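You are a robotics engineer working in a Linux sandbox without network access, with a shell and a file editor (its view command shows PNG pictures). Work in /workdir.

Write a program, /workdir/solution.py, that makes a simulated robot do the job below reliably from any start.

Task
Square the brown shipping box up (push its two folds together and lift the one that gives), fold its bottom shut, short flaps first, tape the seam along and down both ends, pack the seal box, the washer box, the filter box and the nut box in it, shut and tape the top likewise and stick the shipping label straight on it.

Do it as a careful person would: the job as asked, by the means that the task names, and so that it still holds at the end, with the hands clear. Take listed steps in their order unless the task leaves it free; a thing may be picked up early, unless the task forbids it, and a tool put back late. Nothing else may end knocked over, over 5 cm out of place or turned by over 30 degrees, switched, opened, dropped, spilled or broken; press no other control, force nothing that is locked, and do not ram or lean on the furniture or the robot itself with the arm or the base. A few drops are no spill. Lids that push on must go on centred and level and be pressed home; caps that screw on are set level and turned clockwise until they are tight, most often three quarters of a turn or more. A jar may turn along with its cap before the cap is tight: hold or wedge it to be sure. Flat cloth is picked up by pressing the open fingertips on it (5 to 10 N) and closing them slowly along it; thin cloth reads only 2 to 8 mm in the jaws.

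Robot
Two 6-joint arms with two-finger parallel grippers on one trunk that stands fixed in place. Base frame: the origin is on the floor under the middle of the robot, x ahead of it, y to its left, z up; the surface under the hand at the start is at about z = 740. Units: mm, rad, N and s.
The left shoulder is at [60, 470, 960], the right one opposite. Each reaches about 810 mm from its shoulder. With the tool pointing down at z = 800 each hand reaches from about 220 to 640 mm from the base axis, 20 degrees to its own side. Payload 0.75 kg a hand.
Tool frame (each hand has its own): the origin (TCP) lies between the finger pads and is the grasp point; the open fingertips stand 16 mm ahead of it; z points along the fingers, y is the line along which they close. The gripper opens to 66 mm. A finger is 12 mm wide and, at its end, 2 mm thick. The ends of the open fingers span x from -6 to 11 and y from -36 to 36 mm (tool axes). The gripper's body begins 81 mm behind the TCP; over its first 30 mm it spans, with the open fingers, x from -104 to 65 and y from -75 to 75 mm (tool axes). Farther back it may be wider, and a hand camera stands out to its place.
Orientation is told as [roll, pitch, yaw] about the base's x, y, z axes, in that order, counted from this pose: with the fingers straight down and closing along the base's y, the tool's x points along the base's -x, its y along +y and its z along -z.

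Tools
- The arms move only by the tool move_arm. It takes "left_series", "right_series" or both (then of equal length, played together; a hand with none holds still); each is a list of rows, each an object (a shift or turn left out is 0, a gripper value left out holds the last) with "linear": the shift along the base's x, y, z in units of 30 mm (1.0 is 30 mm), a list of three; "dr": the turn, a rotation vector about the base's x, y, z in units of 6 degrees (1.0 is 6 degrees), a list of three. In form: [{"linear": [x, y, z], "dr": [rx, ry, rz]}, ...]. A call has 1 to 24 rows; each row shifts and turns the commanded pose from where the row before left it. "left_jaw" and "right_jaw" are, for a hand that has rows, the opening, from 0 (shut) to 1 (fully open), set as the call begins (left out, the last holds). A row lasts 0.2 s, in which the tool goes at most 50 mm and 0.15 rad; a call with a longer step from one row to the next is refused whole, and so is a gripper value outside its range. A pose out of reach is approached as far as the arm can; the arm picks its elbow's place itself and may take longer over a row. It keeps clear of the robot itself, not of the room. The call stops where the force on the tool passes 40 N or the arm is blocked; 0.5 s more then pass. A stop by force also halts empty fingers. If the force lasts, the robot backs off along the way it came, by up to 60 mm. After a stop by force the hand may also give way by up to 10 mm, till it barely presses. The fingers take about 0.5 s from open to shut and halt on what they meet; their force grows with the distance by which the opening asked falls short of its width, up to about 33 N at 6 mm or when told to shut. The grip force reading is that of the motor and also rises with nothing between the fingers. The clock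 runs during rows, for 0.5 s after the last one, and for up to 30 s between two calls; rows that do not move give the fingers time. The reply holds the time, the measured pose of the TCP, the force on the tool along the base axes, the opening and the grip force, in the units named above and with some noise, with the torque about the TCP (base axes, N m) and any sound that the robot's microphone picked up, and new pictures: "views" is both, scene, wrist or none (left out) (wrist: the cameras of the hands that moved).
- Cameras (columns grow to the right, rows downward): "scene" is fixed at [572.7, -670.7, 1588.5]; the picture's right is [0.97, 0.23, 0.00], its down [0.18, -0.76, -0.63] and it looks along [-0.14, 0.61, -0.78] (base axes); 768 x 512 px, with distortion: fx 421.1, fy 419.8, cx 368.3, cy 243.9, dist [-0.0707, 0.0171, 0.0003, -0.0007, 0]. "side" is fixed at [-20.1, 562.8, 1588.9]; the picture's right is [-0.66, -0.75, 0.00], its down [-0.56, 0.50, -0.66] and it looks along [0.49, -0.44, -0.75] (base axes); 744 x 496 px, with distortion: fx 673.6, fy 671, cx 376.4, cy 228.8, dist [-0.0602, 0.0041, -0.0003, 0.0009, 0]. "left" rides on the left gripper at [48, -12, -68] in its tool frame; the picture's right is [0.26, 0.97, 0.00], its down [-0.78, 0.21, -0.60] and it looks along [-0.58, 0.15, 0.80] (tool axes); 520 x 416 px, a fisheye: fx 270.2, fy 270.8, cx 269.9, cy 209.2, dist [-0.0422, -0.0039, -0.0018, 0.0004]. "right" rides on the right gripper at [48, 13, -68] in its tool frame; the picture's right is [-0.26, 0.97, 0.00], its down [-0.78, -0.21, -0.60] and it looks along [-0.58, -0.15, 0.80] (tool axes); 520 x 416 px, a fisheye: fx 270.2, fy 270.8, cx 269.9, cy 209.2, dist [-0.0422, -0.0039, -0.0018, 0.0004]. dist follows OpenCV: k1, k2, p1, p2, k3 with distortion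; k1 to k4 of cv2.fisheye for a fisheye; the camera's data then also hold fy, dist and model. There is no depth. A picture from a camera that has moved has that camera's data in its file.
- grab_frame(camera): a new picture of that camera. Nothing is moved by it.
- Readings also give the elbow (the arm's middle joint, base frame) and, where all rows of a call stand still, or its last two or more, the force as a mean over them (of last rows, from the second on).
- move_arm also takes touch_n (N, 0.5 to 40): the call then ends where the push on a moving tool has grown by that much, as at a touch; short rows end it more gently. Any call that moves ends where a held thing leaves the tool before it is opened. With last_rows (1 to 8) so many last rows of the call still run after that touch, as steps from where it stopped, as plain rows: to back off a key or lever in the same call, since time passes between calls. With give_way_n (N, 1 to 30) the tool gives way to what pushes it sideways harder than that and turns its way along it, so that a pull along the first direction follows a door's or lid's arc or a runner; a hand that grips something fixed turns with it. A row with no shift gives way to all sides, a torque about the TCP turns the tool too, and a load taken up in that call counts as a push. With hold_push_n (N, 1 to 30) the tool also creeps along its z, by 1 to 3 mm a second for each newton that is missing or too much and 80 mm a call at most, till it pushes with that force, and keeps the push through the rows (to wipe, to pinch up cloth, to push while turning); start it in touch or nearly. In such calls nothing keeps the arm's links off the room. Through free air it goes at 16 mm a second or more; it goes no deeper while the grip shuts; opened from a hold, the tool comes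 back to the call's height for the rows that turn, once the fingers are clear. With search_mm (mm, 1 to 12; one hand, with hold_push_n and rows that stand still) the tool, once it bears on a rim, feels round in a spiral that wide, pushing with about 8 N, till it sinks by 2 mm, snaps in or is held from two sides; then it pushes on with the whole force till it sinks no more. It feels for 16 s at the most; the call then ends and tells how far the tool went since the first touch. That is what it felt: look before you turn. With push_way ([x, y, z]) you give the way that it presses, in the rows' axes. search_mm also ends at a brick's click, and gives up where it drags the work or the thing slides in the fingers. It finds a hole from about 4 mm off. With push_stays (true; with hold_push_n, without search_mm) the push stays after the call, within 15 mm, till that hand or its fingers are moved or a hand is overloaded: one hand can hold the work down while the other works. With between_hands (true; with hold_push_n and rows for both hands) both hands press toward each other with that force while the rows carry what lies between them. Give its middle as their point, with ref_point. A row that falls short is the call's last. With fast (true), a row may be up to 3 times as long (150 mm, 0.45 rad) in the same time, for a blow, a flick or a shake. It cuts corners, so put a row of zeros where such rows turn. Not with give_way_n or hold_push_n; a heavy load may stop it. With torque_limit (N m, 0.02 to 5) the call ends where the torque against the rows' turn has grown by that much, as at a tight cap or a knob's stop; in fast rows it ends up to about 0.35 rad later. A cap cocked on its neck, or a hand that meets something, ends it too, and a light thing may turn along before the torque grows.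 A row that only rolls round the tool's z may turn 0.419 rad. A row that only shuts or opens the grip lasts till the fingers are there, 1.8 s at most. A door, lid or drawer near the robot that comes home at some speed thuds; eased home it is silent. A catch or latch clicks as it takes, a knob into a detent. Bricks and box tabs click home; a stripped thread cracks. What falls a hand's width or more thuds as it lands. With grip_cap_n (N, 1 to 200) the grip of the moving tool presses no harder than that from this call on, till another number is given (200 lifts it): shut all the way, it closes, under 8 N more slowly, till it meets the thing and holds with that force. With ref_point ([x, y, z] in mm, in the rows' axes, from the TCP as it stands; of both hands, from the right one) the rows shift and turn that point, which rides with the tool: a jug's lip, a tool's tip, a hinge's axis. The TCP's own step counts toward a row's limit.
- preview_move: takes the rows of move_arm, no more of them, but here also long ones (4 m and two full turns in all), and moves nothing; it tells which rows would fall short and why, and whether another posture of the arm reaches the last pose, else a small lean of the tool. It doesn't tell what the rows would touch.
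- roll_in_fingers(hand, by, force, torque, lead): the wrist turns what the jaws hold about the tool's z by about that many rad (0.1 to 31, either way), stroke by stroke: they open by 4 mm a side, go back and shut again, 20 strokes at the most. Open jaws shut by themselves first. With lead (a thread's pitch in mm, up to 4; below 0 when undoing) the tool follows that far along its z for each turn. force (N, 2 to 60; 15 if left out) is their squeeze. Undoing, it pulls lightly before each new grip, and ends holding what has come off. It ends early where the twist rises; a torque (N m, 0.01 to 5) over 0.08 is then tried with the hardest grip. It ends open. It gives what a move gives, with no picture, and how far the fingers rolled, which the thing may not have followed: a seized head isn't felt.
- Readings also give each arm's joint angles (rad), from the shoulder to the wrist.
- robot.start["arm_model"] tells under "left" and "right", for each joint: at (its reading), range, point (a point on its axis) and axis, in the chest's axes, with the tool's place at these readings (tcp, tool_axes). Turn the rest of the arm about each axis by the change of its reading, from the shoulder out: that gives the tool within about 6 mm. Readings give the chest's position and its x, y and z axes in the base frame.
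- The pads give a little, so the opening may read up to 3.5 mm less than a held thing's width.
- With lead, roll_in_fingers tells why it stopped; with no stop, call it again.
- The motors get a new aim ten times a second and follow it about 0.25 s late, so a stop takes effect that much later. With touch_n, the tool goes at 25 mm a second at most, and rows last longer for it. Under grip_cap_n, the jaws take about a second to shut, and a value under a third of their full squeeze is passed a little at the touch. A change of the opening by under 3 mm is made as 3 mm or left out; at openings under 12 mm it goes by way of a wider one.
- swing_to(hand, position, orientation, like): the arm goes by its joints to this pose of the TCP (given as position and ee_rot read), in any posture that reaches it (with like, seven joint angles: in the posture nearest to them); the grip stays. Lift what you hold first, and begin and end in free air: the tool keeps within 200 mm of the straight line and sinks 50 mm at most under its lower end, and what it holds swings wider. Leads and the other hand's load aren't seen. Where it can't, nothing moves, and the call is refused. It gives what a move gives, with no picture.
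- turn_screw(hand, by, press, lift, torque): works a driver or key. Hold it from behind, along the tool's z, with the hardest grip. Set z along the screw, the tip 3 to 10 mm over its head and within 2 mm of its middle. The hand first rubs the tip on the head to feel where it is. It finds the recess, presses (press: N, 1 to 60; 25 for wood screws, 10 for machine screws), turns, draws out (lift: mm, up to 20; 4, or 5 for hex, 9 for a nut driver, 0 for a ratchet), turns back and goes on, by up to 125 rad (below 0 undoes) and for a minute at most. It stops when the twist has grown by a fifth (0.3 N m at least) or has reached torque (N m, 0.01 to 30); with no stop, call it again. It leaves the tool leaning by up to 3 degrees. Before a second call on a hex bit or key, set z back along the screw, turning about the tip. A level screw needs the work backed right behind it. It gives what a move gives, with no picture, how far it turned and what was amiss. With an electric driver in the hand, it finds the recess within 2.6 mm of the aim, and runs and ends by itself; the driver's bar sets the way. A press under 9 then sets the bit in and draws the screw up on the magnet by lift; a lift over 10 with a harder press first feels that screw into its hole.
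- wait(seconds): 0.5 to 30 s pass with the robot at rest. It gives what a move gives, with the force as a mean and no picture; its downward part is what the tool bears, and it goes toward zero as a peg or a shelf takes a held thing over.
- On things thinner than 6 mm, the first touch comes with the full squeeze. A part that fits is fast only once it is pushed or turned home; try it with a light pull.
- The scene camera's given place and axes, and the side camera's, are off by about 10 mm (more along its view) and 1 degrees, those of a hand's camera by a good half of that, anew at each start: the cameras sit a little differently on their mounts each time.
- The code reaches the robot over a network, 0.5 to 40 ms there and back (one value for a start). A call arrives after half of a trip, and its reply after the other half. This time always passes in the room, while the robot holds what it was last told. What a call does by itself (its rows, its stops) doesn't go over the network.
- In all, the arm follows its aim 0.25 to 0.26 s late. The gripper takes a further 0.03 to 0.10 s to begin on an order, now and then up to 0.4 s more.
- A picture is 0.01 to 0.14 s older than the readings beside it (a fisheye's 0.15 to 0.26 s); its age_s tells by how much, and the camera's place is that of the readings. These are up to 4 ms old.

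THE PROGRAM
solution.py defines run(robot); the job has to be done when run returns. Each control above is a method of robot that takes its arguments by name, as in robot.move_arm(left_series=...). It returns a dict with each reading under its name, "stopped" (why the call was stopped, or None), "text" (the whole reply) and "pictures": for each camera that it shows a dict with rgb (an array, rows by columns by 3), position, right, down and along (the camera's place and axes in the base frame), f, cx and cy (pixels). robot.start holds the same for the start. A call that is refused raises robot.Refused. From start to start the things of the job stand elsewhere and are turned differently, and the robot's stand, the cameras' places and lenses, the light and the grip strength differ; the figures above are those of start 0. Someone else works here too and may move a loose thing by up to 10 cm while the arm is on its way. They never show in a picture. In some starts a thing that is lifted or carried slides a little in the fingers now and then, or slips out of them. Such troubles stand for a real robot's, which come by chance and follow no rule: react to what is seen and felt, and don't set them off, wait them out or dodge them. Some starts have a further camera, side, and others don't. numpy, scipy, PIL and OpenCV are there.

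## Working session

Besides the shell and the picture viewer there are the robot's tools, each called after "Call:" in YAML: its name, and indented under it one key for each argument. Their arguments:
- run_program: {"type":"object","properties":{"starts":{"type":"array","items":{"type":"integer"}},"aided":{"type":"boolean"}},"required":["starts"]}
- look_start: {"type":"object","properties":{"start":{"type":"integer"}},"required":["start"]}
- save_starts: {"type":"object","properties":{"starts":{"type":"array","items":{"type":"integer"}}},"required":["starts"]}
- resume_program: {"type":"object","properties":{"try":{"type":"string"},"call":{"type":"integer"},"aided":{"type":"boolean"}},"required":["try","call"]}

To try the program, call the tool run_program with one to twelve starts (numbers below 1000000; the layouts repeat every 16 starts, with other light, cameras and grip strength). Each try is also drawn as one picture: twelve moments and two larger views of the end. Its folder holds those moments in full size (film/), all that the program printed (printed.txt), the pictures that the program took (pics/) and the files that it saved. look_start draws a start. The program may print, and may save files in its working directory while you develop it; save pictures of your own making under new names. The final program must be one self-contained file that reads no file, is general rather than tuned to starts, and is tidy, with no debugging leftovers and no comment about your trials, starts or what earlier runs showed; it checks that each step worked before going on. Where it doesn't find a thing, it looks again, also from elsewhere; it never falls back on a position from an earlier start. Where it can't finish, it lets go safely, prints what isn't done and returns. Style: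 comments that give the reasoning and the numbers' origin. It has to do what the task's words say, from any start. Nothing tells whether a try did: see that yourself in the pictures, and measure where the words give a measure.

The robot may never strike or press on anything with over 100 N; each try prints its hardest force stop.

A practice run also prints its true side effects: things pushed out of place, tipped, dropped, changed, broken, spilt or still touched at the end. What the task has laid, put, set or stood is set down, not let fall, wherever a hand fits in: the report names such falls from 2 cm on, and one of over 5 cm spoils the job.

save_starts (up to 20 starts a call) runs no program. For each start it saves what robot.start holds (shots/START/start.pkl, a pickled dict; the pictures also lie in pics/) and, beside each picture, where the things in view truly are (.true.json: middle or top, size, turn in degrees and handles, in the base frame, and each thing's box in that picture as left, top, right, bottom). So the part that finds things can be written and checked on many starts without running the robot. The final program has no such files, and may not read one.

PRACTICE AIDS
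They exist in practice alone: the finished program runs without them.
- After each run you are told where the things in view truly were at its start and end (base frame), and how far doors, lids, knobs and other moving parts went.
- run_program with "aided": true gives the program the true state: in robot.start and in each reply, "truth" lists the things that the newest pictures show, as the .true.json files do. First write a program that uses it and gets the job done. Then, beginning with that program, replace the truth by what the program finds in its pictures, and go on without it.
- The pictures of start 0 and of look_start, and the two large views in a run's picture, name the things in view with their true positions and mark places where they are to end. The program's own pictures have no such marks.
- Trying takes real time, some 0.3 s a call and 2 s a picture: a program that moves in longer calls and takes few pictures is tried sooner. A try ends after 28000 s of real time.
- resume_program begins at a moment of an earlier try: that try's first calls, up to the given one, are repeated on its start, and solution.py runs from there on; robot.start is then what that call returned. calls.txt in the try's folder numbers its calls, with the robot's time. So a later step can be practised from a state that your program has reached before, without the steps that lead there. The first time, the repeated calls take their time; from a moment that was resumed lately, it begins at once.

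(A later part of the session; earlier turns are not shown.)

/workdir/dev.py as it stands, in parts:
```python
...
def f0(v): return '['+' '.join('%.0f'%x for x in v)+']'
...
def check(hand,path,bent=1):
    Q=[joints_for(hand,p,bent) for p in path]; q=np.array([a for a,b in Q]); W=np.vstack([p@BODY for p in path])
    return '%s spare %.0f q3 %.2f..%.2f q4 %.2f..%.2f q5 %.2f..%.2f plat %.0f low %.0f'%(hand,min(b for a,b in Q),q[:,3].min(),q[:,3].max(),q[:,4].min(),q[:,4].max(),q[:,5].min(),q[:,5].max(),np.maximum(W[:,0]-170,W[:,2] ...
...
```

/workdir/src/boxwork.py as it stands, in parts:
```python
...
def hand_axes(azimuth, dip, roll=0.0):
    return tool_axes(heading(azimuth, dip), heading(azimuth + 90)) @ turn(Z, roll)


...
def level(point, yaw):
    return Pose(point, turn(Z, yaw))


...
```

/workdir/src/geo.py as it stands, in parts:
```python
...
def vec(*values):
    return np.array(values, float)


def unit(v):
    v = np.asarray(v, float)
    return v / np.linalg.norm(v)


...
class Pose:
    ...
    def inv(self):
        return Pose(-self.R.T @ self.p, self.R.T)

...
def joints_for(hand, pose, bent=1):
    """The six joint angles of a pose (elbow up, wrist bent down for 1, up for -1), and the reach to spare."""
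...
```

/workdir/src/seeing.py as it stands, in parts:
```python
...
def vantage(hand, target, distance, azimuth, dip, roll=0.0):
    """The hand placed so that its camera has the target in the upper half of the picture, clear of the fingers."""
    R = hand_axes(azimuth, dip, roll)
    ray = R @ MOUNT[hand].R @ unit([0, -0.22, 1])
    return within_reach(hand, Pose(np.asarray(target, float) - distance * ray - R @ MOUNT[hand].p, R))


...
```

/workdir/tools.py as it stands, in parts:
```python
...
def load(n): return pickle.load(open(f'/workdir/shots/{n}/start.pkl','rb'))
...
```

View /workdir/tmp/v.png

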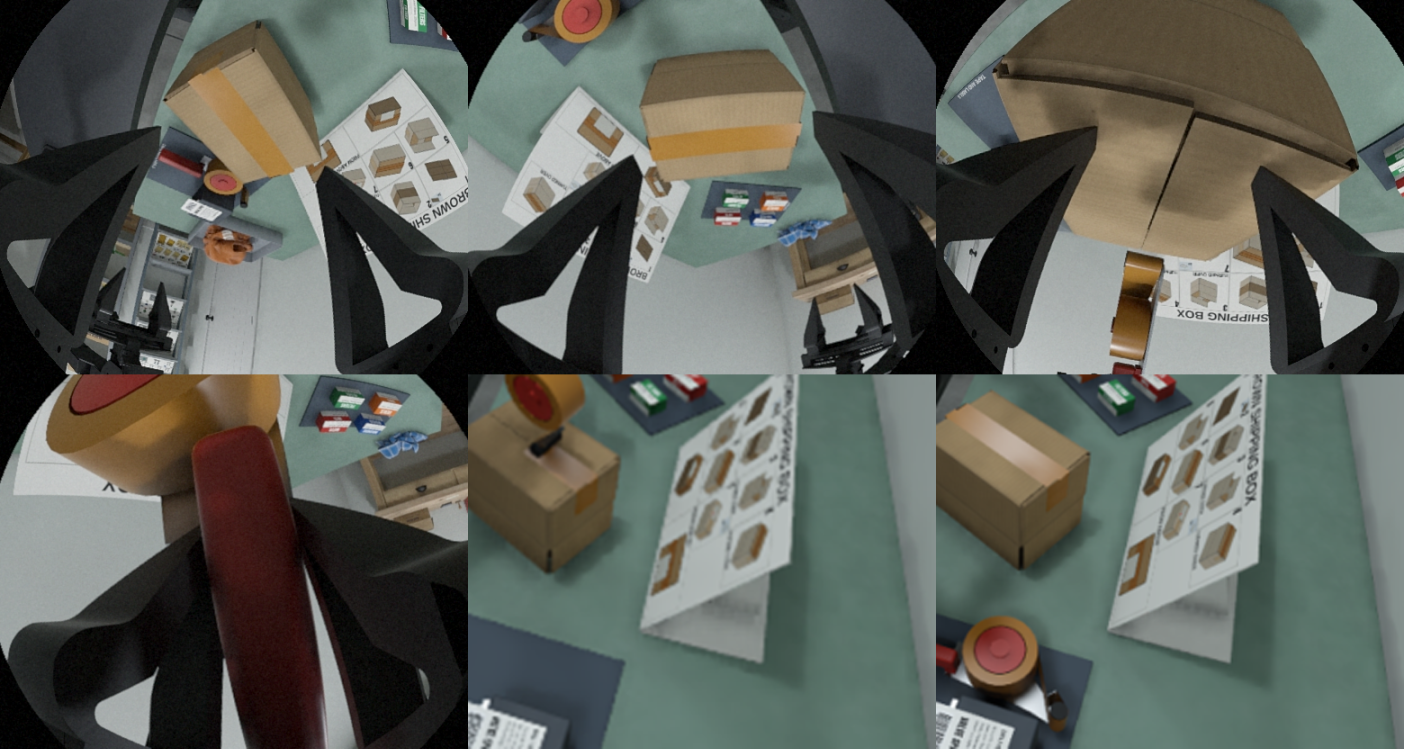

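```bash
cd /workdir; cat > tmp/a.py <<'E'
from dev2 import *
from taping import *
for z in (918,845.5):
 for sp in ((380,-45),(415,-20)):
  T=level([*sp,z],-32)
  out=[]
  for az in (-30,0,20,40,60,90):
   for dip in (45,60,75):
    for roll in (60,90,120,150,180):
      R=hand_axes(az,dip,roll); ray=R@MOUNT['right'].R@unit([0,-.22,1]); c=-ray@T.R[:,0]
      for dist in (230,):
        p=Pose(T@vec(113,0,-30)-dist*ray-R@MOUNT['right'].p,R); q,s=joints_for('right',p)
        if s>10 and c>.3 and abs(q[5])<2.9 and q[4]>.15: out.append((round(c,2),az,dip,roll,int(s),f0(p.p)))
  print(z,sp,sorted(out)[::-1][:4])
  print(check('left',[vantage('left',T@vec(-113,0,-30),230,-32,62)]))
E
./py tmp/a.py; ./ck 069
```

```text
918 (380, -45) []
left spare 187 q3 -0.44..-0.44 q4 0.99..0.99 q5 1.07..1.07 plat 187 low 1020
918 (415, -20) []
left spare 203 q3 -0.41..-0.41 q4 0.94..0.94 q5 0.96..0.96 plat 187 low 1020
845.5 (380, -45) []
left spare 218 q3 -0.53..-0.53 q4 0.79..0.79 q5 1.21..1.21 plat 114 low 947
845.5 (415, -20) []
left spare 235 q3 -0.51..-0.51 q4 0.72..0.72 q5 1.10..1.10 plat 114 low 947
069_start0 tape1@222 end@298
```

```bash
cd /workdir; cat > tmp/a.py <<'E'
from dev2 import *
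from taping import *
for z in (918,845.5):
 for sp in ((415,-20),):
  T=level([*sp,z],-32)
  out=[]
  for az in range(-30,130,15):
   for dip in (20,30,45,60,75,90):
    for roll in range(-180,180,20):
      R=hand_axes(az,dip,roll)
      for off in ((0,-.4,1),(0.3,-.35,1),(-.3,-.35,1)):
       ray=R@MOUNT['right'].R@unit(off); c=-ray@T.R[:,0]
       for dist in (190,):
        p=Pose(T@vec(113,0,-30)-dist*ray-R@MOUNT['right'].p,R); q,s=joints_for('right',p)
        if s>15 and c>.2 and abs(q[5])<2.9 and q[4]>.15 and p.p[2]>z+30: out.append((float(round(c,2)),az,dip,roll,off,int(s),f0(T.inv()@p.p)))
  print(z,sp,*sorted(out)[::-1][:4],sep='\n')
E
./py tmp/a.py; ./py -c "
from tools import *
for n in range(0,16,3): print(n,np.round(load(n)['pictures']['scene']['position']))"
```

```text
918
(415, -20)
(0.9, 105, 20, -60, (0.3, -0.35, 1), 25, '[205 -31 37]')
(0.85, 105, 30, -60, (0.3, -0.35, 1), 18, '[195 -22 52]')
(0.78, 105, 20, -100, (0.3, -0.35, 1), 54, '[179 -49 54]')
(0.77, 90, 30, -40, (0.3, -0.35, 1), 79, '[199 -44 38]')
845.5
(415, -20)
(0.89, 105, 30, -40, (0.3, -0.35, 1), 19, '[207 -21 38]')
(0.85, 105, 30, -60, (0.3, -0.35, 1), 28, '[195 -22 52]')
(0.78, 105, 45, 0, (0.3, -0.35, 1), 16, '[211 -24 32]')
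(0.78, 105, 20, -100, (0.3, -0.35, 1), 59, '[179 -49 54]')
0 [ 573. -671. 1588.]
3 [ 842.  671. 1455.]
6 [  32.  739. 1793.]
9 [ 159. -808. 1451.]
12 [-298. -751. 2263.]
15 [-162.  978. 1891.]
```

```bash
cd /workdir && ls && wc -l src/*.py && cat solution.py && cat dev2.py
```

```text
__pycache__
ck
dev.py
dev2.py
exp1.py
exp2.py
exp3.py
exp4.py
exp5.py
last
old
pics
py
runs
shots
show.py
show4.py
solution.py
src
stack.py
start0
states
tmp
tools.py
   45 src/boxwork.py
  176 src/closing.py
  154 src/geo.py
  196 src/motion.py
   53 src/packing.py
  170 src/seeing.py
   78 src/shapes.py
  218 src/squaring.py
  115 src/taping.py
  221 src/vision.py
 1426 total
import sys
sys.path.insert(0,'/workdir')
from dev2 import *
from taping import *
LRig.verbose=1
def run(robot):
    drive(robot,[survey,square_box,stand_up,('fold1',fold_flaps),('tape1',tape_seam)],('068_start0','tape1'))
from dev import *
from seeing import *
import json,time,traceback
def truth_of(rig): return getattr(rig,'truth',{})
class Spy:
    """passes calls on, keeps the newest truth and counts"""
    def __init__(self,robot): self._r=robot; self.start=robot.start; self.Refused=robot.Refused; self.n=0; self.T={}; self.last=robot.start
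    def __getattr__(self,name):
        f=getattr(self._r,name)
        def call(**k):
            r=f(**k); self.n+=1
            if r.get('truth'): self.T.update(things(r)); self.now=things(r)
            if 'left_position' in r: self.last=r
            for l in r.get('text','').split('\n'):
                if l.startswith('heard') or 'slip' in l or 'left the' in l or 'leaves' in l: P('   HEARD',l[:120])
            return r
        return call
class LRig(Rig):
    nlook=0
    def play(self,paths,jaws=None,**o):
        fr=[f for f in traceback.extract_stack() if '/src/' in f.filename and 'motion' not in f.filename or f.filename.endswith('built.py') and f.name not in dir(Rig)]
        at=(fr[-1].name,fr[-1].lineno) if fr else ''
        try: Rig.play(self,paths,jaws,**o)
        except Snag as e:
            P('   STOP',at,str(e)[:90],{h:f0(self.force(h)) for h in paths}); raise
        short=[k[:40]+':'+str(v)[:60] for k,v in self.reply.items() if ' hand' in k]
        if short: P('   SHORT',at,short)
    def gunlog(self,T,G):
        if not getattr(LRig,'verbose',0): return
        import exp3; exp3.gunlog(self,T,G)
    def griplog(self,G):
        import exp3
        P('   seen grip',f1(G.p),'delta %.1f'%np.degrees(np.arctan2(-G.R[2,2],G.R[0,2])),'twist %.1f'%np.degrees(np.arcsin(G.R[1,2]))); exp3.true_grip(self)
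    def look(self,*hands):
        views=Rig.look(self,*hands); os.makedirs('looks',exist_ok=True); LRig.nlook+=1
        pickle.dump(dict(hands=hands,truth=dict(self.robot.T),t=self.reply['t'],tool={h:(self.pose(h).p,self.pose(h).R) for h in HANDS},
            views=[(dict({k:v for k,v in w.pic.items() if k!='rgb'},png=cv2.imencode('.png',w.rgb)[1]),w.pose.p,w.pose.R,self.slack,self.cast[h]) for h,w in zip(hands,views)]),open('looks/%03d.pk'%LRig.nlook,'wb'))
        return views
    def seen(self,what,views,fit):
        P('  see#%d'%LRig.nlook,what,'q%.2f n%d'%(fit.quality,fit.found),f0(fit.x),'|',tstr(self.robot.now if hasattr(self.robot,'now') else {},what))
    def note(self,tag,*more):
        if more: return P(tag,*[f1(m) if isinstance(m,np.ndarray) and m.ndim==1 else ('%.1f'%m if isinstance(m,float) else m) for m in more])
        P(tag,' '.join('%s e%s F%s'%(h[0],f0(self.pose(h).p-self.aim[h].p),f0(self.force(h))) for h in HANDS),tstr(things(self.reply),'box'))
def tstr(T,what):
    if 'box' in what and not any(n in what for n in ('seal','washer','filter','nut')):
        b=T.get('brown shipping box',{}); w=T.get('left wall',{}).get('now') or (180-T['back wall']['now'] if 'back wall' in T else -1)
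        return '%s y%s t%s c%.0f '%(f0(b.get('centre',[])),b.get('yaw'),b.get('tilt'),w)+' '.join('%s=%.0f'%(k[0]+k.split()[1][0],T[k]['now']) for k in sorted(T,key=lambda k:(k.split()+[''])[1]+k) if k.endswith('flap') and abs(T[k]['now'])>1.5)
    for k,t in T.items():
        if 'centre' in t and k.split()[-2:]==what.split()[-2:] or ('label' in what and 'label' in k): return '%s y%s t%s'%(f0(t['centre']),t['yaw'],t['tilt'])
    return ''
def load_look(run,n):
    import glob
    d=pickle.load(open(glob.glob('/workdir/runs/%s*/looks/%03d.pk'%(run,n))[0],'rb')); views=[]
    for pic,p,R,slack,cast in d['views']:
        w=View(dict(pic,rgb=cv2.imdecode(pic['png'],1)),slack,cast); w.pose=Pose(p,R); views.append(w)
    return views,d
class Job:
    pass
def drive(robot,steps,resume=None,job=None):
    """resume: (run folder, step name)"""
    spy=Spy(robot); job=job or Job(); job.rig=LRig(spy); names=[s.__name__ if not isinstance(s,tuple) else s[0] for s in steps]
    first=0
    if resume:
        S=pickle.load(open('/workdir/runs/%s/ck_%s.pk'%resume,'rb')); job.__dict__.update(S['job']); job.rig.__dict__.update(S['rig']); first=names.index(resume[1]) if resume[1] in names else 0
    try:
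        for name,s in list(zip(names,steps))[first:]+[('end',None)]:
            job.rig.wait(0.5)
            pickle.dump(dict(t=job.rig.reply['t'],job={k:v for k,v in job.__dict__.items() if k!='rig'},rig={k:v for k,v in job.rig.__dict__.items() if k not in('robot','reply')}),open('ck_%s.pk'%name,'wb'))
            P('=== %s t%.0f n%d'%(name,job.rig.reply['t'],spy.n))
            if s: (s[1] if isinstance(s,tuple) else s)(job)
    except Trouble as e: P('TROUBLE',e)
    except Exception: P(traceback.format_exc()[-900:])
```

```bash
cd /workdir && cat src/geo.py src/vision.py src/shapes.py
```

```text
import numpy as np
import cv2
from scipy.spatial.transform import Rotation

X, Y, Z = np.eye(3)
TOOL_DOWN = np.diag([-1.0, 1.0, -1.0])


def vec(*values):
    return np.array(values, float)


def unit(v):
    v = np.asarray(v, float)
    return v / np.linalg.norm(v)


def turn(axis, degrees):
    return Rotation.from_rotvec(unit(axis) * np.radians(degrees)).as_matrix()


def rotvec(R):
    return Rotation.from_matrix(R).as_rotvec()


def from_rotvec(v):
    return Rotation.from_rotvec(v).as_matrix()


def tool_axes(z, y):
    """Tool orientation whose fingers point along z and close as nearly along y as they can."""
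    z = unit(z)
    y = unit(np.asarray(y, float) - z * (np.asarray(y, float) @ z))
    return np.column_stack([np.cross(y, z), y, z])


def heading(azimuth, dip=0.0):
    """Unit vector at an azimuth from x and a dip below the horizontal, in degrees."""
    a, d = np.radians(azimuth), np.radians(dip)
    return vec(np.cos(a) * np.cos(d), np.sin(a) * np.cos(d), -np.sin(d))


class Pose:
    def __init__(self, p=(0, 0, 0), R=None):
        self.p = np.array(p, float)
        self.R = np.eye(3) if R is None else np.array(R, float)

    def __matmul__(self, other):
        if isinstance(other, Pose):
            return Pose(self.R @ other.p + self.p, self.R @ other.R)
        return np.asarray(other, float) @ self.R.T + self.p

    def inv(self):
        return Pose(-self.R.T @ self.p, self.R.T)

    def shifted(self, d):
        return Pose(self.p + d, self.R)

    def turned(self, R, about):
        return Pose(about + R @ (self.p - about), R @ self.R)

    def towards(self, other, s):
        return Pose(self.p + s * (other.p - self.p), from_rotvec(s * rotvec(other.R @ self.R.T)) @ self.R)


class Camera:
    def __init__(self, pic):
        self.rgb = pic.get('rgb')
        R = np.column_stack([pic['right'], pic['down'], pic['along']]).astype(float)
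        self.pose = Pose(pic['position'], Rotation.from_matrix(R).as_matrix())
        self.f = vec(pic['f'], pic.get('fy', pic['f']))
        self.c = vec(pic['cx'], pic['cy'])
        self.k = np.array(pic.get('dist', [0] * 5), float)
        self.fisheye = pic.get('model') == 'fisheye'

    def project(self, points, pose=None):
        pose = pose or self.pose
        q = (np.asarray(points, float) - pose.p) @ pose.R
        k = self.k
        if self.fisheye:
            r = np.hypot(q[..., 0], q[..., 1]) + 1e-9
            t = np.minimum(np.arctan2(r, q[..., 2]), 1.6)
            t2 = t * t
            d = q[..., :2] * (t * (1 + t2 * (k[0] + t2 * (k[1] + t2 * (k[2] + t2 * k[3])))) / r)[..., None]
        else:
            n = np.clip(q[..., :2] / np.maximum(q[..., 2:], 1e-3), -1.6, 1.6)
            x, y = n[..., 0], n[..., 1]
            r2 = x * x + y * y
            g = 1 + r2 * (k[0] + r2 * (k[1] + r2 * k[4]))
            d = np.stack([x * g + 2 * k[2] * x * y + k[3] * (r2 + 2 * x * x),
                          y * g + k[2] * (r2 + 2 * y * y) + 2 * k[3] * x * y], -1)
        return d * self.f + self.c

    def rays(self, pixels, pose=None):
        px = np.asarray(pixels, float).reshape(-1, 1, 2)
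        K = np.array([[self.f[0], 0, self.c[0]], [0, self.f[1], self.c[1]], [0, 0, 1]])
        n = (cv2.fisheye.undistortPoints(px, K, self.k[:4]) if self.fisheye
             else cv2.undistortPoints(px, K, self.k)).reshape(-1, 2)
        d = np.column_stack([n, np.ones(len(n))]) @ (pose or self.pose).R.T
        return d / np.linalg.norm(d, axis=1, keepdims=True)

    def on_level(self, pixels, z):
        d = self.rays(pixels)
        return self.pose.p + d * ((z - self.pose.p[2]) / d[:, 2])[:, None]

    def resample(self, points):
        uv = self.project(points).astype(np.float32)
        return cv2.remap(self.rgb, uv[..., 0], uv[..., 1], cv2.INTER_LINEAR)


UPPER_ARM, ELBOW_KINK, FOREARM, HAND = 305.94, np.arctan2(60, 300), 300.0, 199.7
SHOULDER = {'left': vec(60, 470, 960), 'right': vec(60, -470, 960)}
SIDE = {'left': 1.0, 'right': -1.0}


def joints_for(hand, pose, bent=1):
    """The six joint angles of a pose (elbow up, wrist bent down for 1, up for -1), and the reach to spare."""
    w = pose.p - HAND * pose.R[:, 2] - SHOULDER[hand]
    az = np.arctan2(w[1], w[0])
    r, d = np.hypot(w[0], w[1]), np.linalg.norm(w)
    bend = np.arccos(np.clip((d * d - UPPER_ARM ** 2 - FOREARM ** 2) / (2 * UPPER_ARM * FOREARM), -1, 1))
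    upper = np.arctan2(r, w[2]) - np.arctan2(FOREARM * np.sin(bend), UPPER_ARM + FOREARM * np.cos(bend))
    M = (from_rotvec(Z * az) @ from_rotvec(Y * (upper + bend))).T @ pose.R
    s = -SIDE[hand]
    q = vec(s * az, upper - ELBOW_KINK, bend + ELBOW_KINK, s * np.arctan2(bent * M[1, 2], bent * M[0, 2]),
            bent * np.arccos(np.clip(M[2, 2], -1, 1)), s * np.arctan2(bent * M[2, 1], -bent * M[2, 0]))
    return q, UPPER_ARM + FOREARM - d


def wrap(a):
    return (a + np.pi) % (2 * np.pi) - np.pi


def forward(hand, q):
    """Tool pose of six joint angles, with the joints' axes and a point on each."""
    s = -SIDE[hand]
    R1 = from_rotvec(Z * s * q[0])
    elbow = SHOULDER[hand] + R1 @ from_rotvec(Y * (q[1] + ELBOW_KINK)) @ (Z * UPPER_ARM)
    R3 = R1 @ from_rotvec(Y * (q[1] + q[2]))
    wrist = elbow + R3[:, 2] * FOREARM
    R4 = R3 @ from_rotvec(Z * s * q[3])
    R = R4 @ from_rotvec(Y * q[4]) @ from_rotvec(Z * s * q[5])
    axes = np.array([Z * s, R1[:, 1], R1[:, 1], R3[:, 2] * s, R4[:, 1], R[:, 2] * s])
    points = np.array([SHOULDER[hand], SHOULDER[hand], elbow, wrist, wrist, wrist])
    return Pose(wrist + HAND * R[:, 2], R), axes, points


def jacobian(hand, q):
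    """Columns: the TCP's shift (m) and turn (rad) for each joint."""
    pose, axes, points = forward(hand, q)
    return np.vstack([np.cross(axes, pose.p - points).T / 1000, axes.T])


JOINT_LOW, JOINT_HIGH = vec(-3.05, -1.815, 0.035, -3.05, -1.83, -3.05), vec(3.05, 1.222, 3.107, 3.05, 2.2, 3.05)
from geo import *

CORNERS = np.array([(x, y, z) for x in (-1, 1) for y in (-1, 1) for z in (-1, 1)], float)


def ramp(value, low, high):
    return np.clip((value - low) / (high - low), 0, 1)


def sample(image, uv):
    uv = uv.astype(np.float32)
    return cv2.remap(image, uv[..., 0], uv[..., 1], cv2.INTER_LINEAR)


class View(Camera):
    """A picture with the colour measures that tell the things apart."""

    def __init__(self, pic, slack, cast=(0.0, 0.0)):
        super().__init__(pic)
        self.pic = pic
        self.slack = np.repeat([slack[0], np.radians(slack[1])], 3)
        self.image = cv2.GaussianBlur(self.rgb.astype(np.float32), (0, 0), 0.8)
        r, g, b = np.moveaxis(np.log(self.image + 6), -1, 0)
        self.red, self.blue = r - g - cast[0], b - g - cast[1]
        self.light = self.image.max(-1)
        self.known = np.maximum(ramp(self.light, 40, 75), ramp(np.abs(r - b), 0.15, 0.3) * ramp(self.light, 12, 25))

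    def showing(self, rgb, slack):
        return View(dict(self.pic, rgb=rgb), slack)

    def cardboard(self):
        return ramp(self.red - self.blue, 0.18, 0.32) * ramp(self.red, -0.02, 0.06) * ramp(self.red, 0.75, 0.55)

    def warm(self):
        """The orange tape and the gun's red."""
        return ramp(self.red - self.blue, 0.68, 0.85)

    def table(self):
        return ramp(self.red, -0.05, -0.1) * ramp(self.blue, 0.1, 0.03) * self.known


class Slabs:
    """Cuboids, for any number of hypotheses at once: middles (n, k, 3), axes (n, k, 3, 3), half sizes (k, 3)."""

    def __init__(self, p, R, half):
        self.p, self.R, self.half = p, R, np.asarray(half, float)

    def moved(self, p, R):
        return Slabs(p[:, None] + np.einsum('nij,nkj->nki', R, self.p), R[:, None] @ self.R, self.half)

    def points(self, index, local):
        return self.p[:, index] + np.einsum('nmij,mj->nmi', self.R[:, index], local)

    def cast(self, eye, rays):
        """Distance along each ray to the first cuboid, and the normal of the face met."""
        o = np.einsum('kij,ki->kj', self.R[0], eye - self.p[0])[:, None]
        d = rays @ self.R[0] + 1e-9
        a, b = (-self.half[:, None] - o) / d, (self.half[:, None] - o) / d
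        enter = np.minimum(a, b)
        t = enter.max(-1)
        t[(t > np.maximum(a, b).min(-1)) | (t < 0)] = 1e6
        k, n = t.argmin(0), np.arange(len(rays))
        return t[k, n], self.R[0][k, :, enter[k, n].argmax(-1)]

    def outline(self, eye, spacing, margin):
        """Points of the edges that show from `eye`: cuboid, place in it, outward direction, and whether the edge
        stands against the background."""
        index, local, along = [], [], []
        for k, half in enumerate(self.half):
            o = (eye - self.p[0, k]) @ self.R[0, k]
            for i, j, l in ((0, 1, 2), (1, 2, 0), (2, 0, 1)):
                n = int(2 * half[i] / spacing)
                for a, b in ((1, 1), (1, -1), (-1, 1), (-1, -1)):
                    if n and (a * o[j] > half[j]) != (b * o[l] > half[l]):
                        q = np.empty((n, 3))
                        q[:, i], q[:, j], q[:, l] = (2 * np.arange(n) + 1 - n) / n * half[i], a * half[j], b * half[l]
                        index += [k] * n
                        local.append(q)
                        along += [self.R[0, k, :, i]] * n
        index, local = np.array(index), np.vstack(local)
        ray = self.points(index, local)[0] - eye
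        far = np.linalg.norm(ray, axis=1)
        ray /= far[:, None]
        out = np.cross(ray, along)
        out *= (np.sign((out * (eye - self.p[0, index])).sum(1)) / (np.linalg.norm(out, axis=1) + 1e-9))[:, None]
        near, inner = self.cast(eye, ray - out * (0.3 / far)[:, None])
        beyond, outer = self.cast(eye, ray + out * np.maximum(margin, 4.0 / far)[:, None])
        rim = beyond > 1e5
        step = (beyond > far + 12) | (np.abs((inner * outer).sum(1)) < 0.8)
        keep = (near > far - 3) & (beyond > far - 12) & (rim | step)
        return index[keep], local[keep], out[keep], rim[keep]


class Wire(Slabs):
    """Edges of one rigid thing given point by point: places, directions along the edge, and directions out of it."""

    def __init__(self, p, R, local, along, out):
        self.p, self.R, self.local, self.along, self.out = p[:, None], R[:, None], local, along, out

    def outline(self, eye, spacing, margin):
        index = np.zeros(len(self.local), int)
        out = np.cross(self.points(index, self.local)[0] - eye, self.along @ self.R[0, 0].T)
        out *= (np.sign((out * (self.out @ self.R[0, 0].T)).sum(1)) / np.linalg.norm(out, axis=1))[:, None]
        return index, self.local, out, index == 0


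def strokes(lines, spacing):
    """Points, directions and outward directions of (start, end, outward) lines, as Wire takes them."""
    rows = []
    for start, end, out in lines:
        start, end = vec(*start), vec(*end)
        n = max(1, int(np.linalg.norm(end - start) / spacing))
        rows += [(start + (end - start) * (i + 0.5) / n, unit(end - start), out) for i in range(n)]
    return np.array(rows, float).transpose(1, 0, 2)


def find_edges(view, paint, uv, normal, rim, reach):
    """Along each normal, the offset of the likeliest edge and how far to trust it."""
    steps = np.arange(-reach - 4, reach + 5)
    line = uv[:, None] + steps[:, None] * normal[:, None]
    colour, inside, known = sample(view.image, line), sample(paint, line), sample(view.known, line)
    change = np.linalg.norm(colour[:, 2:] - colour[:, :-2], axis=-1) / (np.linalg.norm(colour[:, 1:-1], axis=-1) + 30)
    before = np.maximum(inside[:, :-8], inside[:, 2:-6])
    after, seen = np.minimum(inside[:, 8:], inside[:, 6:-2]), np.maximum(known[:, 8:], known[:, 6:-2])
    gate = np.where(rim[:, None], before * (1 - after) * seen, 0.5 * inside[:, :-8] * inside[:, 8:])
    peak = (change[:, 3:-3] >= change[:, 2:-4]) & (change[:, 3:-3] >= change[:, 4:-2])
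    trust = gate * ramp(change[:, 3:-3], 0.03, 0.12) * peak
    best = (trust * np.exp(-(steps[4:-4] / reach) ** 2)).argmax(1)
    n = np.arange(len(uv))
    a, b, c = (change[n, best + k] for k in (2, 3, 4))
    return best - reach + np.clip(0.5 * (a - c) / (a - 2 * b + c - 1e-9), -0.5, 0.5), trust[n, best], known[:, reach + 4]


def corrected(pose, error):
    return Pose(pose.p + error[:3], from_rotvec(error[3:]) @ pose.R)


class Fit:
    """Fits a shape's edges to pictures by damped least squares. The cameras' places are let go as well, within
    their slack. `spread` says how far each value may lie from `guess`; 0 holds it."""

    def __init__(self, views, paints, shape, guess, spread, start=None, reaches=(16, 10, 6, 4, 3), spacing=10.0):
        guess, spread = np.array(guess, float), np.array(spread, float)
        free = np.flatnonzero(spread)
        self.x = np.array(guess if start is None else start, float)
        self.errors = np.zeros((len(views), 6))
        prior = np.concatenate([spread[free]] + [view.slack for view in views]) ** -2.0
        for reach in reaches:
            for _ in range(2):
                J, r, w, self.support = self._linearise(views, paints, shape, free, reach, spacing)
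                off = np.r_[(self.x - guess)[free], self.errors.ravel()]
                step = np.zeros(len(prior))
                for scale in (0.6, 0.35, 0.2):
                    # Neighbouring points err together, so each counts as if it were good to 2 pixels only.
                    weight = w / 4 / (1 + ((r - J @ step) / max(0.8, scale * reach)) ** 2) ** 2
                    H = J.T @ (J * weight[:, None]) + np.diag(prior)
                    step = np.linalg.solve(H, J.T @ (weight * r) - prior * off)
                self.x[free] += step[:len(free)]
                self.errors += step[len(free):].reshape(-1, 6)
        self.information = H
        self.found = sum(good for good, _ in self.support)
        self.quality = self.found / (sum(expected for _, expected in self.support) + 5)
        self.doubt = np.zeros(len(guess))
        self.doubt[free] = np.sqrt(np.diag(np.linalg.inv(H)))[:len(free)]
        self.poses = [corrected(view.pose, e) for view, e in zip(views, self.errors)]

    def _linearise(self, views, paints, shape, free, reach, spacing):
        trials = np.tile(self.x, (len(free) + 1, 1))
        trials[np.arange(1, len(trials)), free] += 0.01
        body = shape(trials)
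        rows, offsets, weights, support, self.marks = [], [], [], [], []
        for v, (view, paint) in enumerate(zip(views, paints)):
            pose = corrected(view.pose, self.errors[v])
            index, local, out, rim = body.outline(pose.p, spacing, 2 / view.f[0])
            points = body.points(index, local)
            uv = view.project(points[0], pose)
            slope = np.stack([view.project(points[0] + 0.01 * axis, pose) - uv for axis in np.eye(3)], -1) * 100
            tangent = np.einsum('mij,mj->mi', slope, np.cross(out, points[0] - pose.p))
            normal = tangent[:, ::-1] * [1, -1] / (np.linalg.norm(tangent, axis=1, keepdims=True) + 1e-9)
            pull = np.einsum('mi,mij->mj', normal, slope)
            sign = np.sign((pull * out).sum(1))[:, None]
            normal, pull = normal * sign, pull * sign
            offset, trust, known = find_edges(view, paint, uv, normal, rim, reach)
            J = np.zeros((len(uv), len(free) + 6 * len(views)))
            J[:, :len(free)] = np.einsum('nmi,mi->mn', points[1:] - points[0], pull) * 100
            J[:, len(free) + 6 * v:][:, :6] = np.hstack([-pull, np.cross(pull, points[0] - pose.p)])
            rows.append(J)
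            offsets.append(offset)
            weights.append(trust)
            good = (trust > 0.2) & (np.abs(offset) < 2)
            support.append((int((good & rim).sum()), int((rim & (good | (known > 0.7))).sum())))
            self.marks.append((uv, rim, good, trust))
        return np.vstack(rows), np.concatenate(offsets), np.concatenate(weights), support


def likeliest(views, paints, shape, guess, span):
    """Coarse search within `span` of the guess for the values that put most of the shape on its own colour."""
    maps = [cv2.GaussianBlur(paint - (1 - paint) * view.known, (0, 0), 3) for view, paint in zip(views, paints)]
    half = shape(np.array([guess], float)).half
    index = np.repeat(np.arange(len(half)), 9)
    local = (np.vstack([CORNERS, np.zeros(3)]) * 0.85 * half[:, None]).reshape(-1, 3)
    random = np.random.default_rng(0)
    trials = guess + random.uniform(-1, 1, (1200, len(guess))) * span
    for scatter in (0.15, 0.07, 0.03, 0.0):
        points = shape(trials).points(index, local)
        score = sum(sample(evidence, view.project(points)).mean(1) for view, evidence in zip(views, maps))
        best = trials[np.argsort(-score)[:12]]
        trials = np.vstack([best, np.repeat(best, 25, 0) + random.normal(0, scatter, (300, len(guess))) * span])
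    return best[0]


def locate(views, paints, shape, guesses, spread, span, enough=0.85):
    """Fits the shape as it is expected and, while too few of its edges are found, where a search puts it."""
    fits = []
    for search in (False, True):
        for guess in guesses:
            start = likeliest(views, paints, shape, np.array(guess, float), np.array(span)) if search else guess
            fits.append(Fit(views, paints, shape, start, spread))
            if fits[-1].quality >= enough:
                return fits[-1]
    return max(fits, key=lambda fit: fit.quality * fit.found)
from vision import *

TABLE = 740.0
# The box: half sizes inside and over the walls, flap length and board thickness (mm).
INNER_L, INNER_W, HALF_L, HALF_W, HALF_H, FLAP, BOARD = 110.0, 75.0, 113.5, 78.5, 52.75, 76.0, 3.5
# Half lengths of walls and flaps, and half heights to the creases: the two ends first, then the two sides.
WALL_HALF, FLAP_HALF, CREASE = vec(75, 75, 110, 110), vec(72.35, 72.35, 107.35, 107.35), vec(47, 47, 51, 51)


def turns(axis, degrees):
    return Rotation.from_rotvec(np.radians(degrees)[:, None] * axis).as_matrix()


def box_slabs(corner, up, down):
    """Walls and flaps (left, right, near, far) about the box's middle, for corner angles and flap angles."""
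    n = len(corner)
    c, s, o = np.cos(np.radians(corner)), np.sin(np.radians(corner)), np.zeros(n)
    across, end, x, y = np.column_stack([-c, s, o]), np.column_stack([s, c, o]), np.tile(X, (n, 1)), np.tile(Y, (n, 1))
    out, along = np.stack([-end, end, -y, y], 1), np.stack([across, across, x, x], 1)
    middle = np.stack([-INNER_L * x, INNER_L * x, -INNER_W * across, INNER_W * across], 1) + BOARD / 2 * out
    p, R = [middle], [np.stack([along, out, np.broadcast_to(Z, out.shape)], -1)]
    for way, angles in ((Z, up), (-Z, down)):
        c, s = np.cos(np.radians(angles))[..., None], np.sin(np.radians(angles))[..., None]
        p.append(middle + CREASE[:, None] * way + FLAP / 2 * (c * way - s * out))
        R.append(np.stack([along, c * out + s * way, c * way - s * out], -1))
    flaps = [(h, BOARD / 2, FLAP / 2) for h in FLAP_HALF]
    return Slabs(np.hstack(p), np.concatenate(R, 1), [(h, BOARD / 2, k) for h, k in zip(WALL_HALF, CREASE)] + 2 * flaps)


LYING = np.column_stack([Y, Z, X])


def lying_box(v):
    """Values: x, y and z of the table under the middle of the wall that lies on it, yaw, corner angle."""
    n = len(v)
    body = box_slabs(v[:, 4], np.zeros((n, 4)), np.zeros((n, 4)))
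    body.p = body.p - body.p[:, 2:3] + BOARD / 2 * Y
    return body.moved(v[:, :3], turns(Z, v[:, 3]) @ LYING)


def placed(body, pose, v):
    """The first six values shift and turn a body along and about the axes of `pose` (mm, degrees)."""
    return body.moved(pose @ v[:, :3], pose.R @ from_rotvec(np.radians(v[:, 3:6])))


def adjusted(pose, v):
    return pose @ Pose(v[:3], from_rotvec(np.radians(v[3:6])))


def standing_box(top, under):
    """Values: shift and turn of the top, corner angle, the four upper flaps' angles."""
    def shape(v):
        body = box_slabs(v[:, 6], v[:, 7:], np.full((len(v), 4), under))
        body.p = body.p - HALF_H * Z
        return placed(body, top, v)
    return shape


def rigid(parts, pose):
    """A thing made of (middle, turn about z, half sizes) cuboids."""
    middles, yaws, halves = (np.array(column, float) for column in zip(*parts))
    return lambda v: placed(Slabs(middles[None], turns(Z, yaws)[None], halves), pose, v)


# The gun's axes: origin in the roller's middle, x away from the handle, y towards the roll, z along the axles.
# The handle is one cuboid; eight more, turned against each other, make up the round roll.
GUN = [((-228, 33.5, 0), 0, (60, 10.5, 16.5))] + [((-104.5, 60, 0), 22.5 * k, (53, 10.5, 24)) for k in range(8)]


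def finger_edges(width):
    """The open fingers' outline as their own camera sees it: the end, the pad's far edge and the back's near edge."""
    lines = []
    for s in (-1, 1):
        y = s * width / 2
        lines += [((-0.6, y, 16), (6.8, y, 16), Z), ((-2.3, y + s * 0.2, 14), (-17.3, y + s * 4.0, -29), -X),
                  ((8.2, y + s * 3.0, 14), (15.1, y + s * 16.5, -19), s * Y)]
    edges = strokes(lines, 1.5)
    return lambda v: Wire(np.zeros((len(v), 3)), np.tile(np.eye(3), (len(v), 1, 1)), *edges)
```

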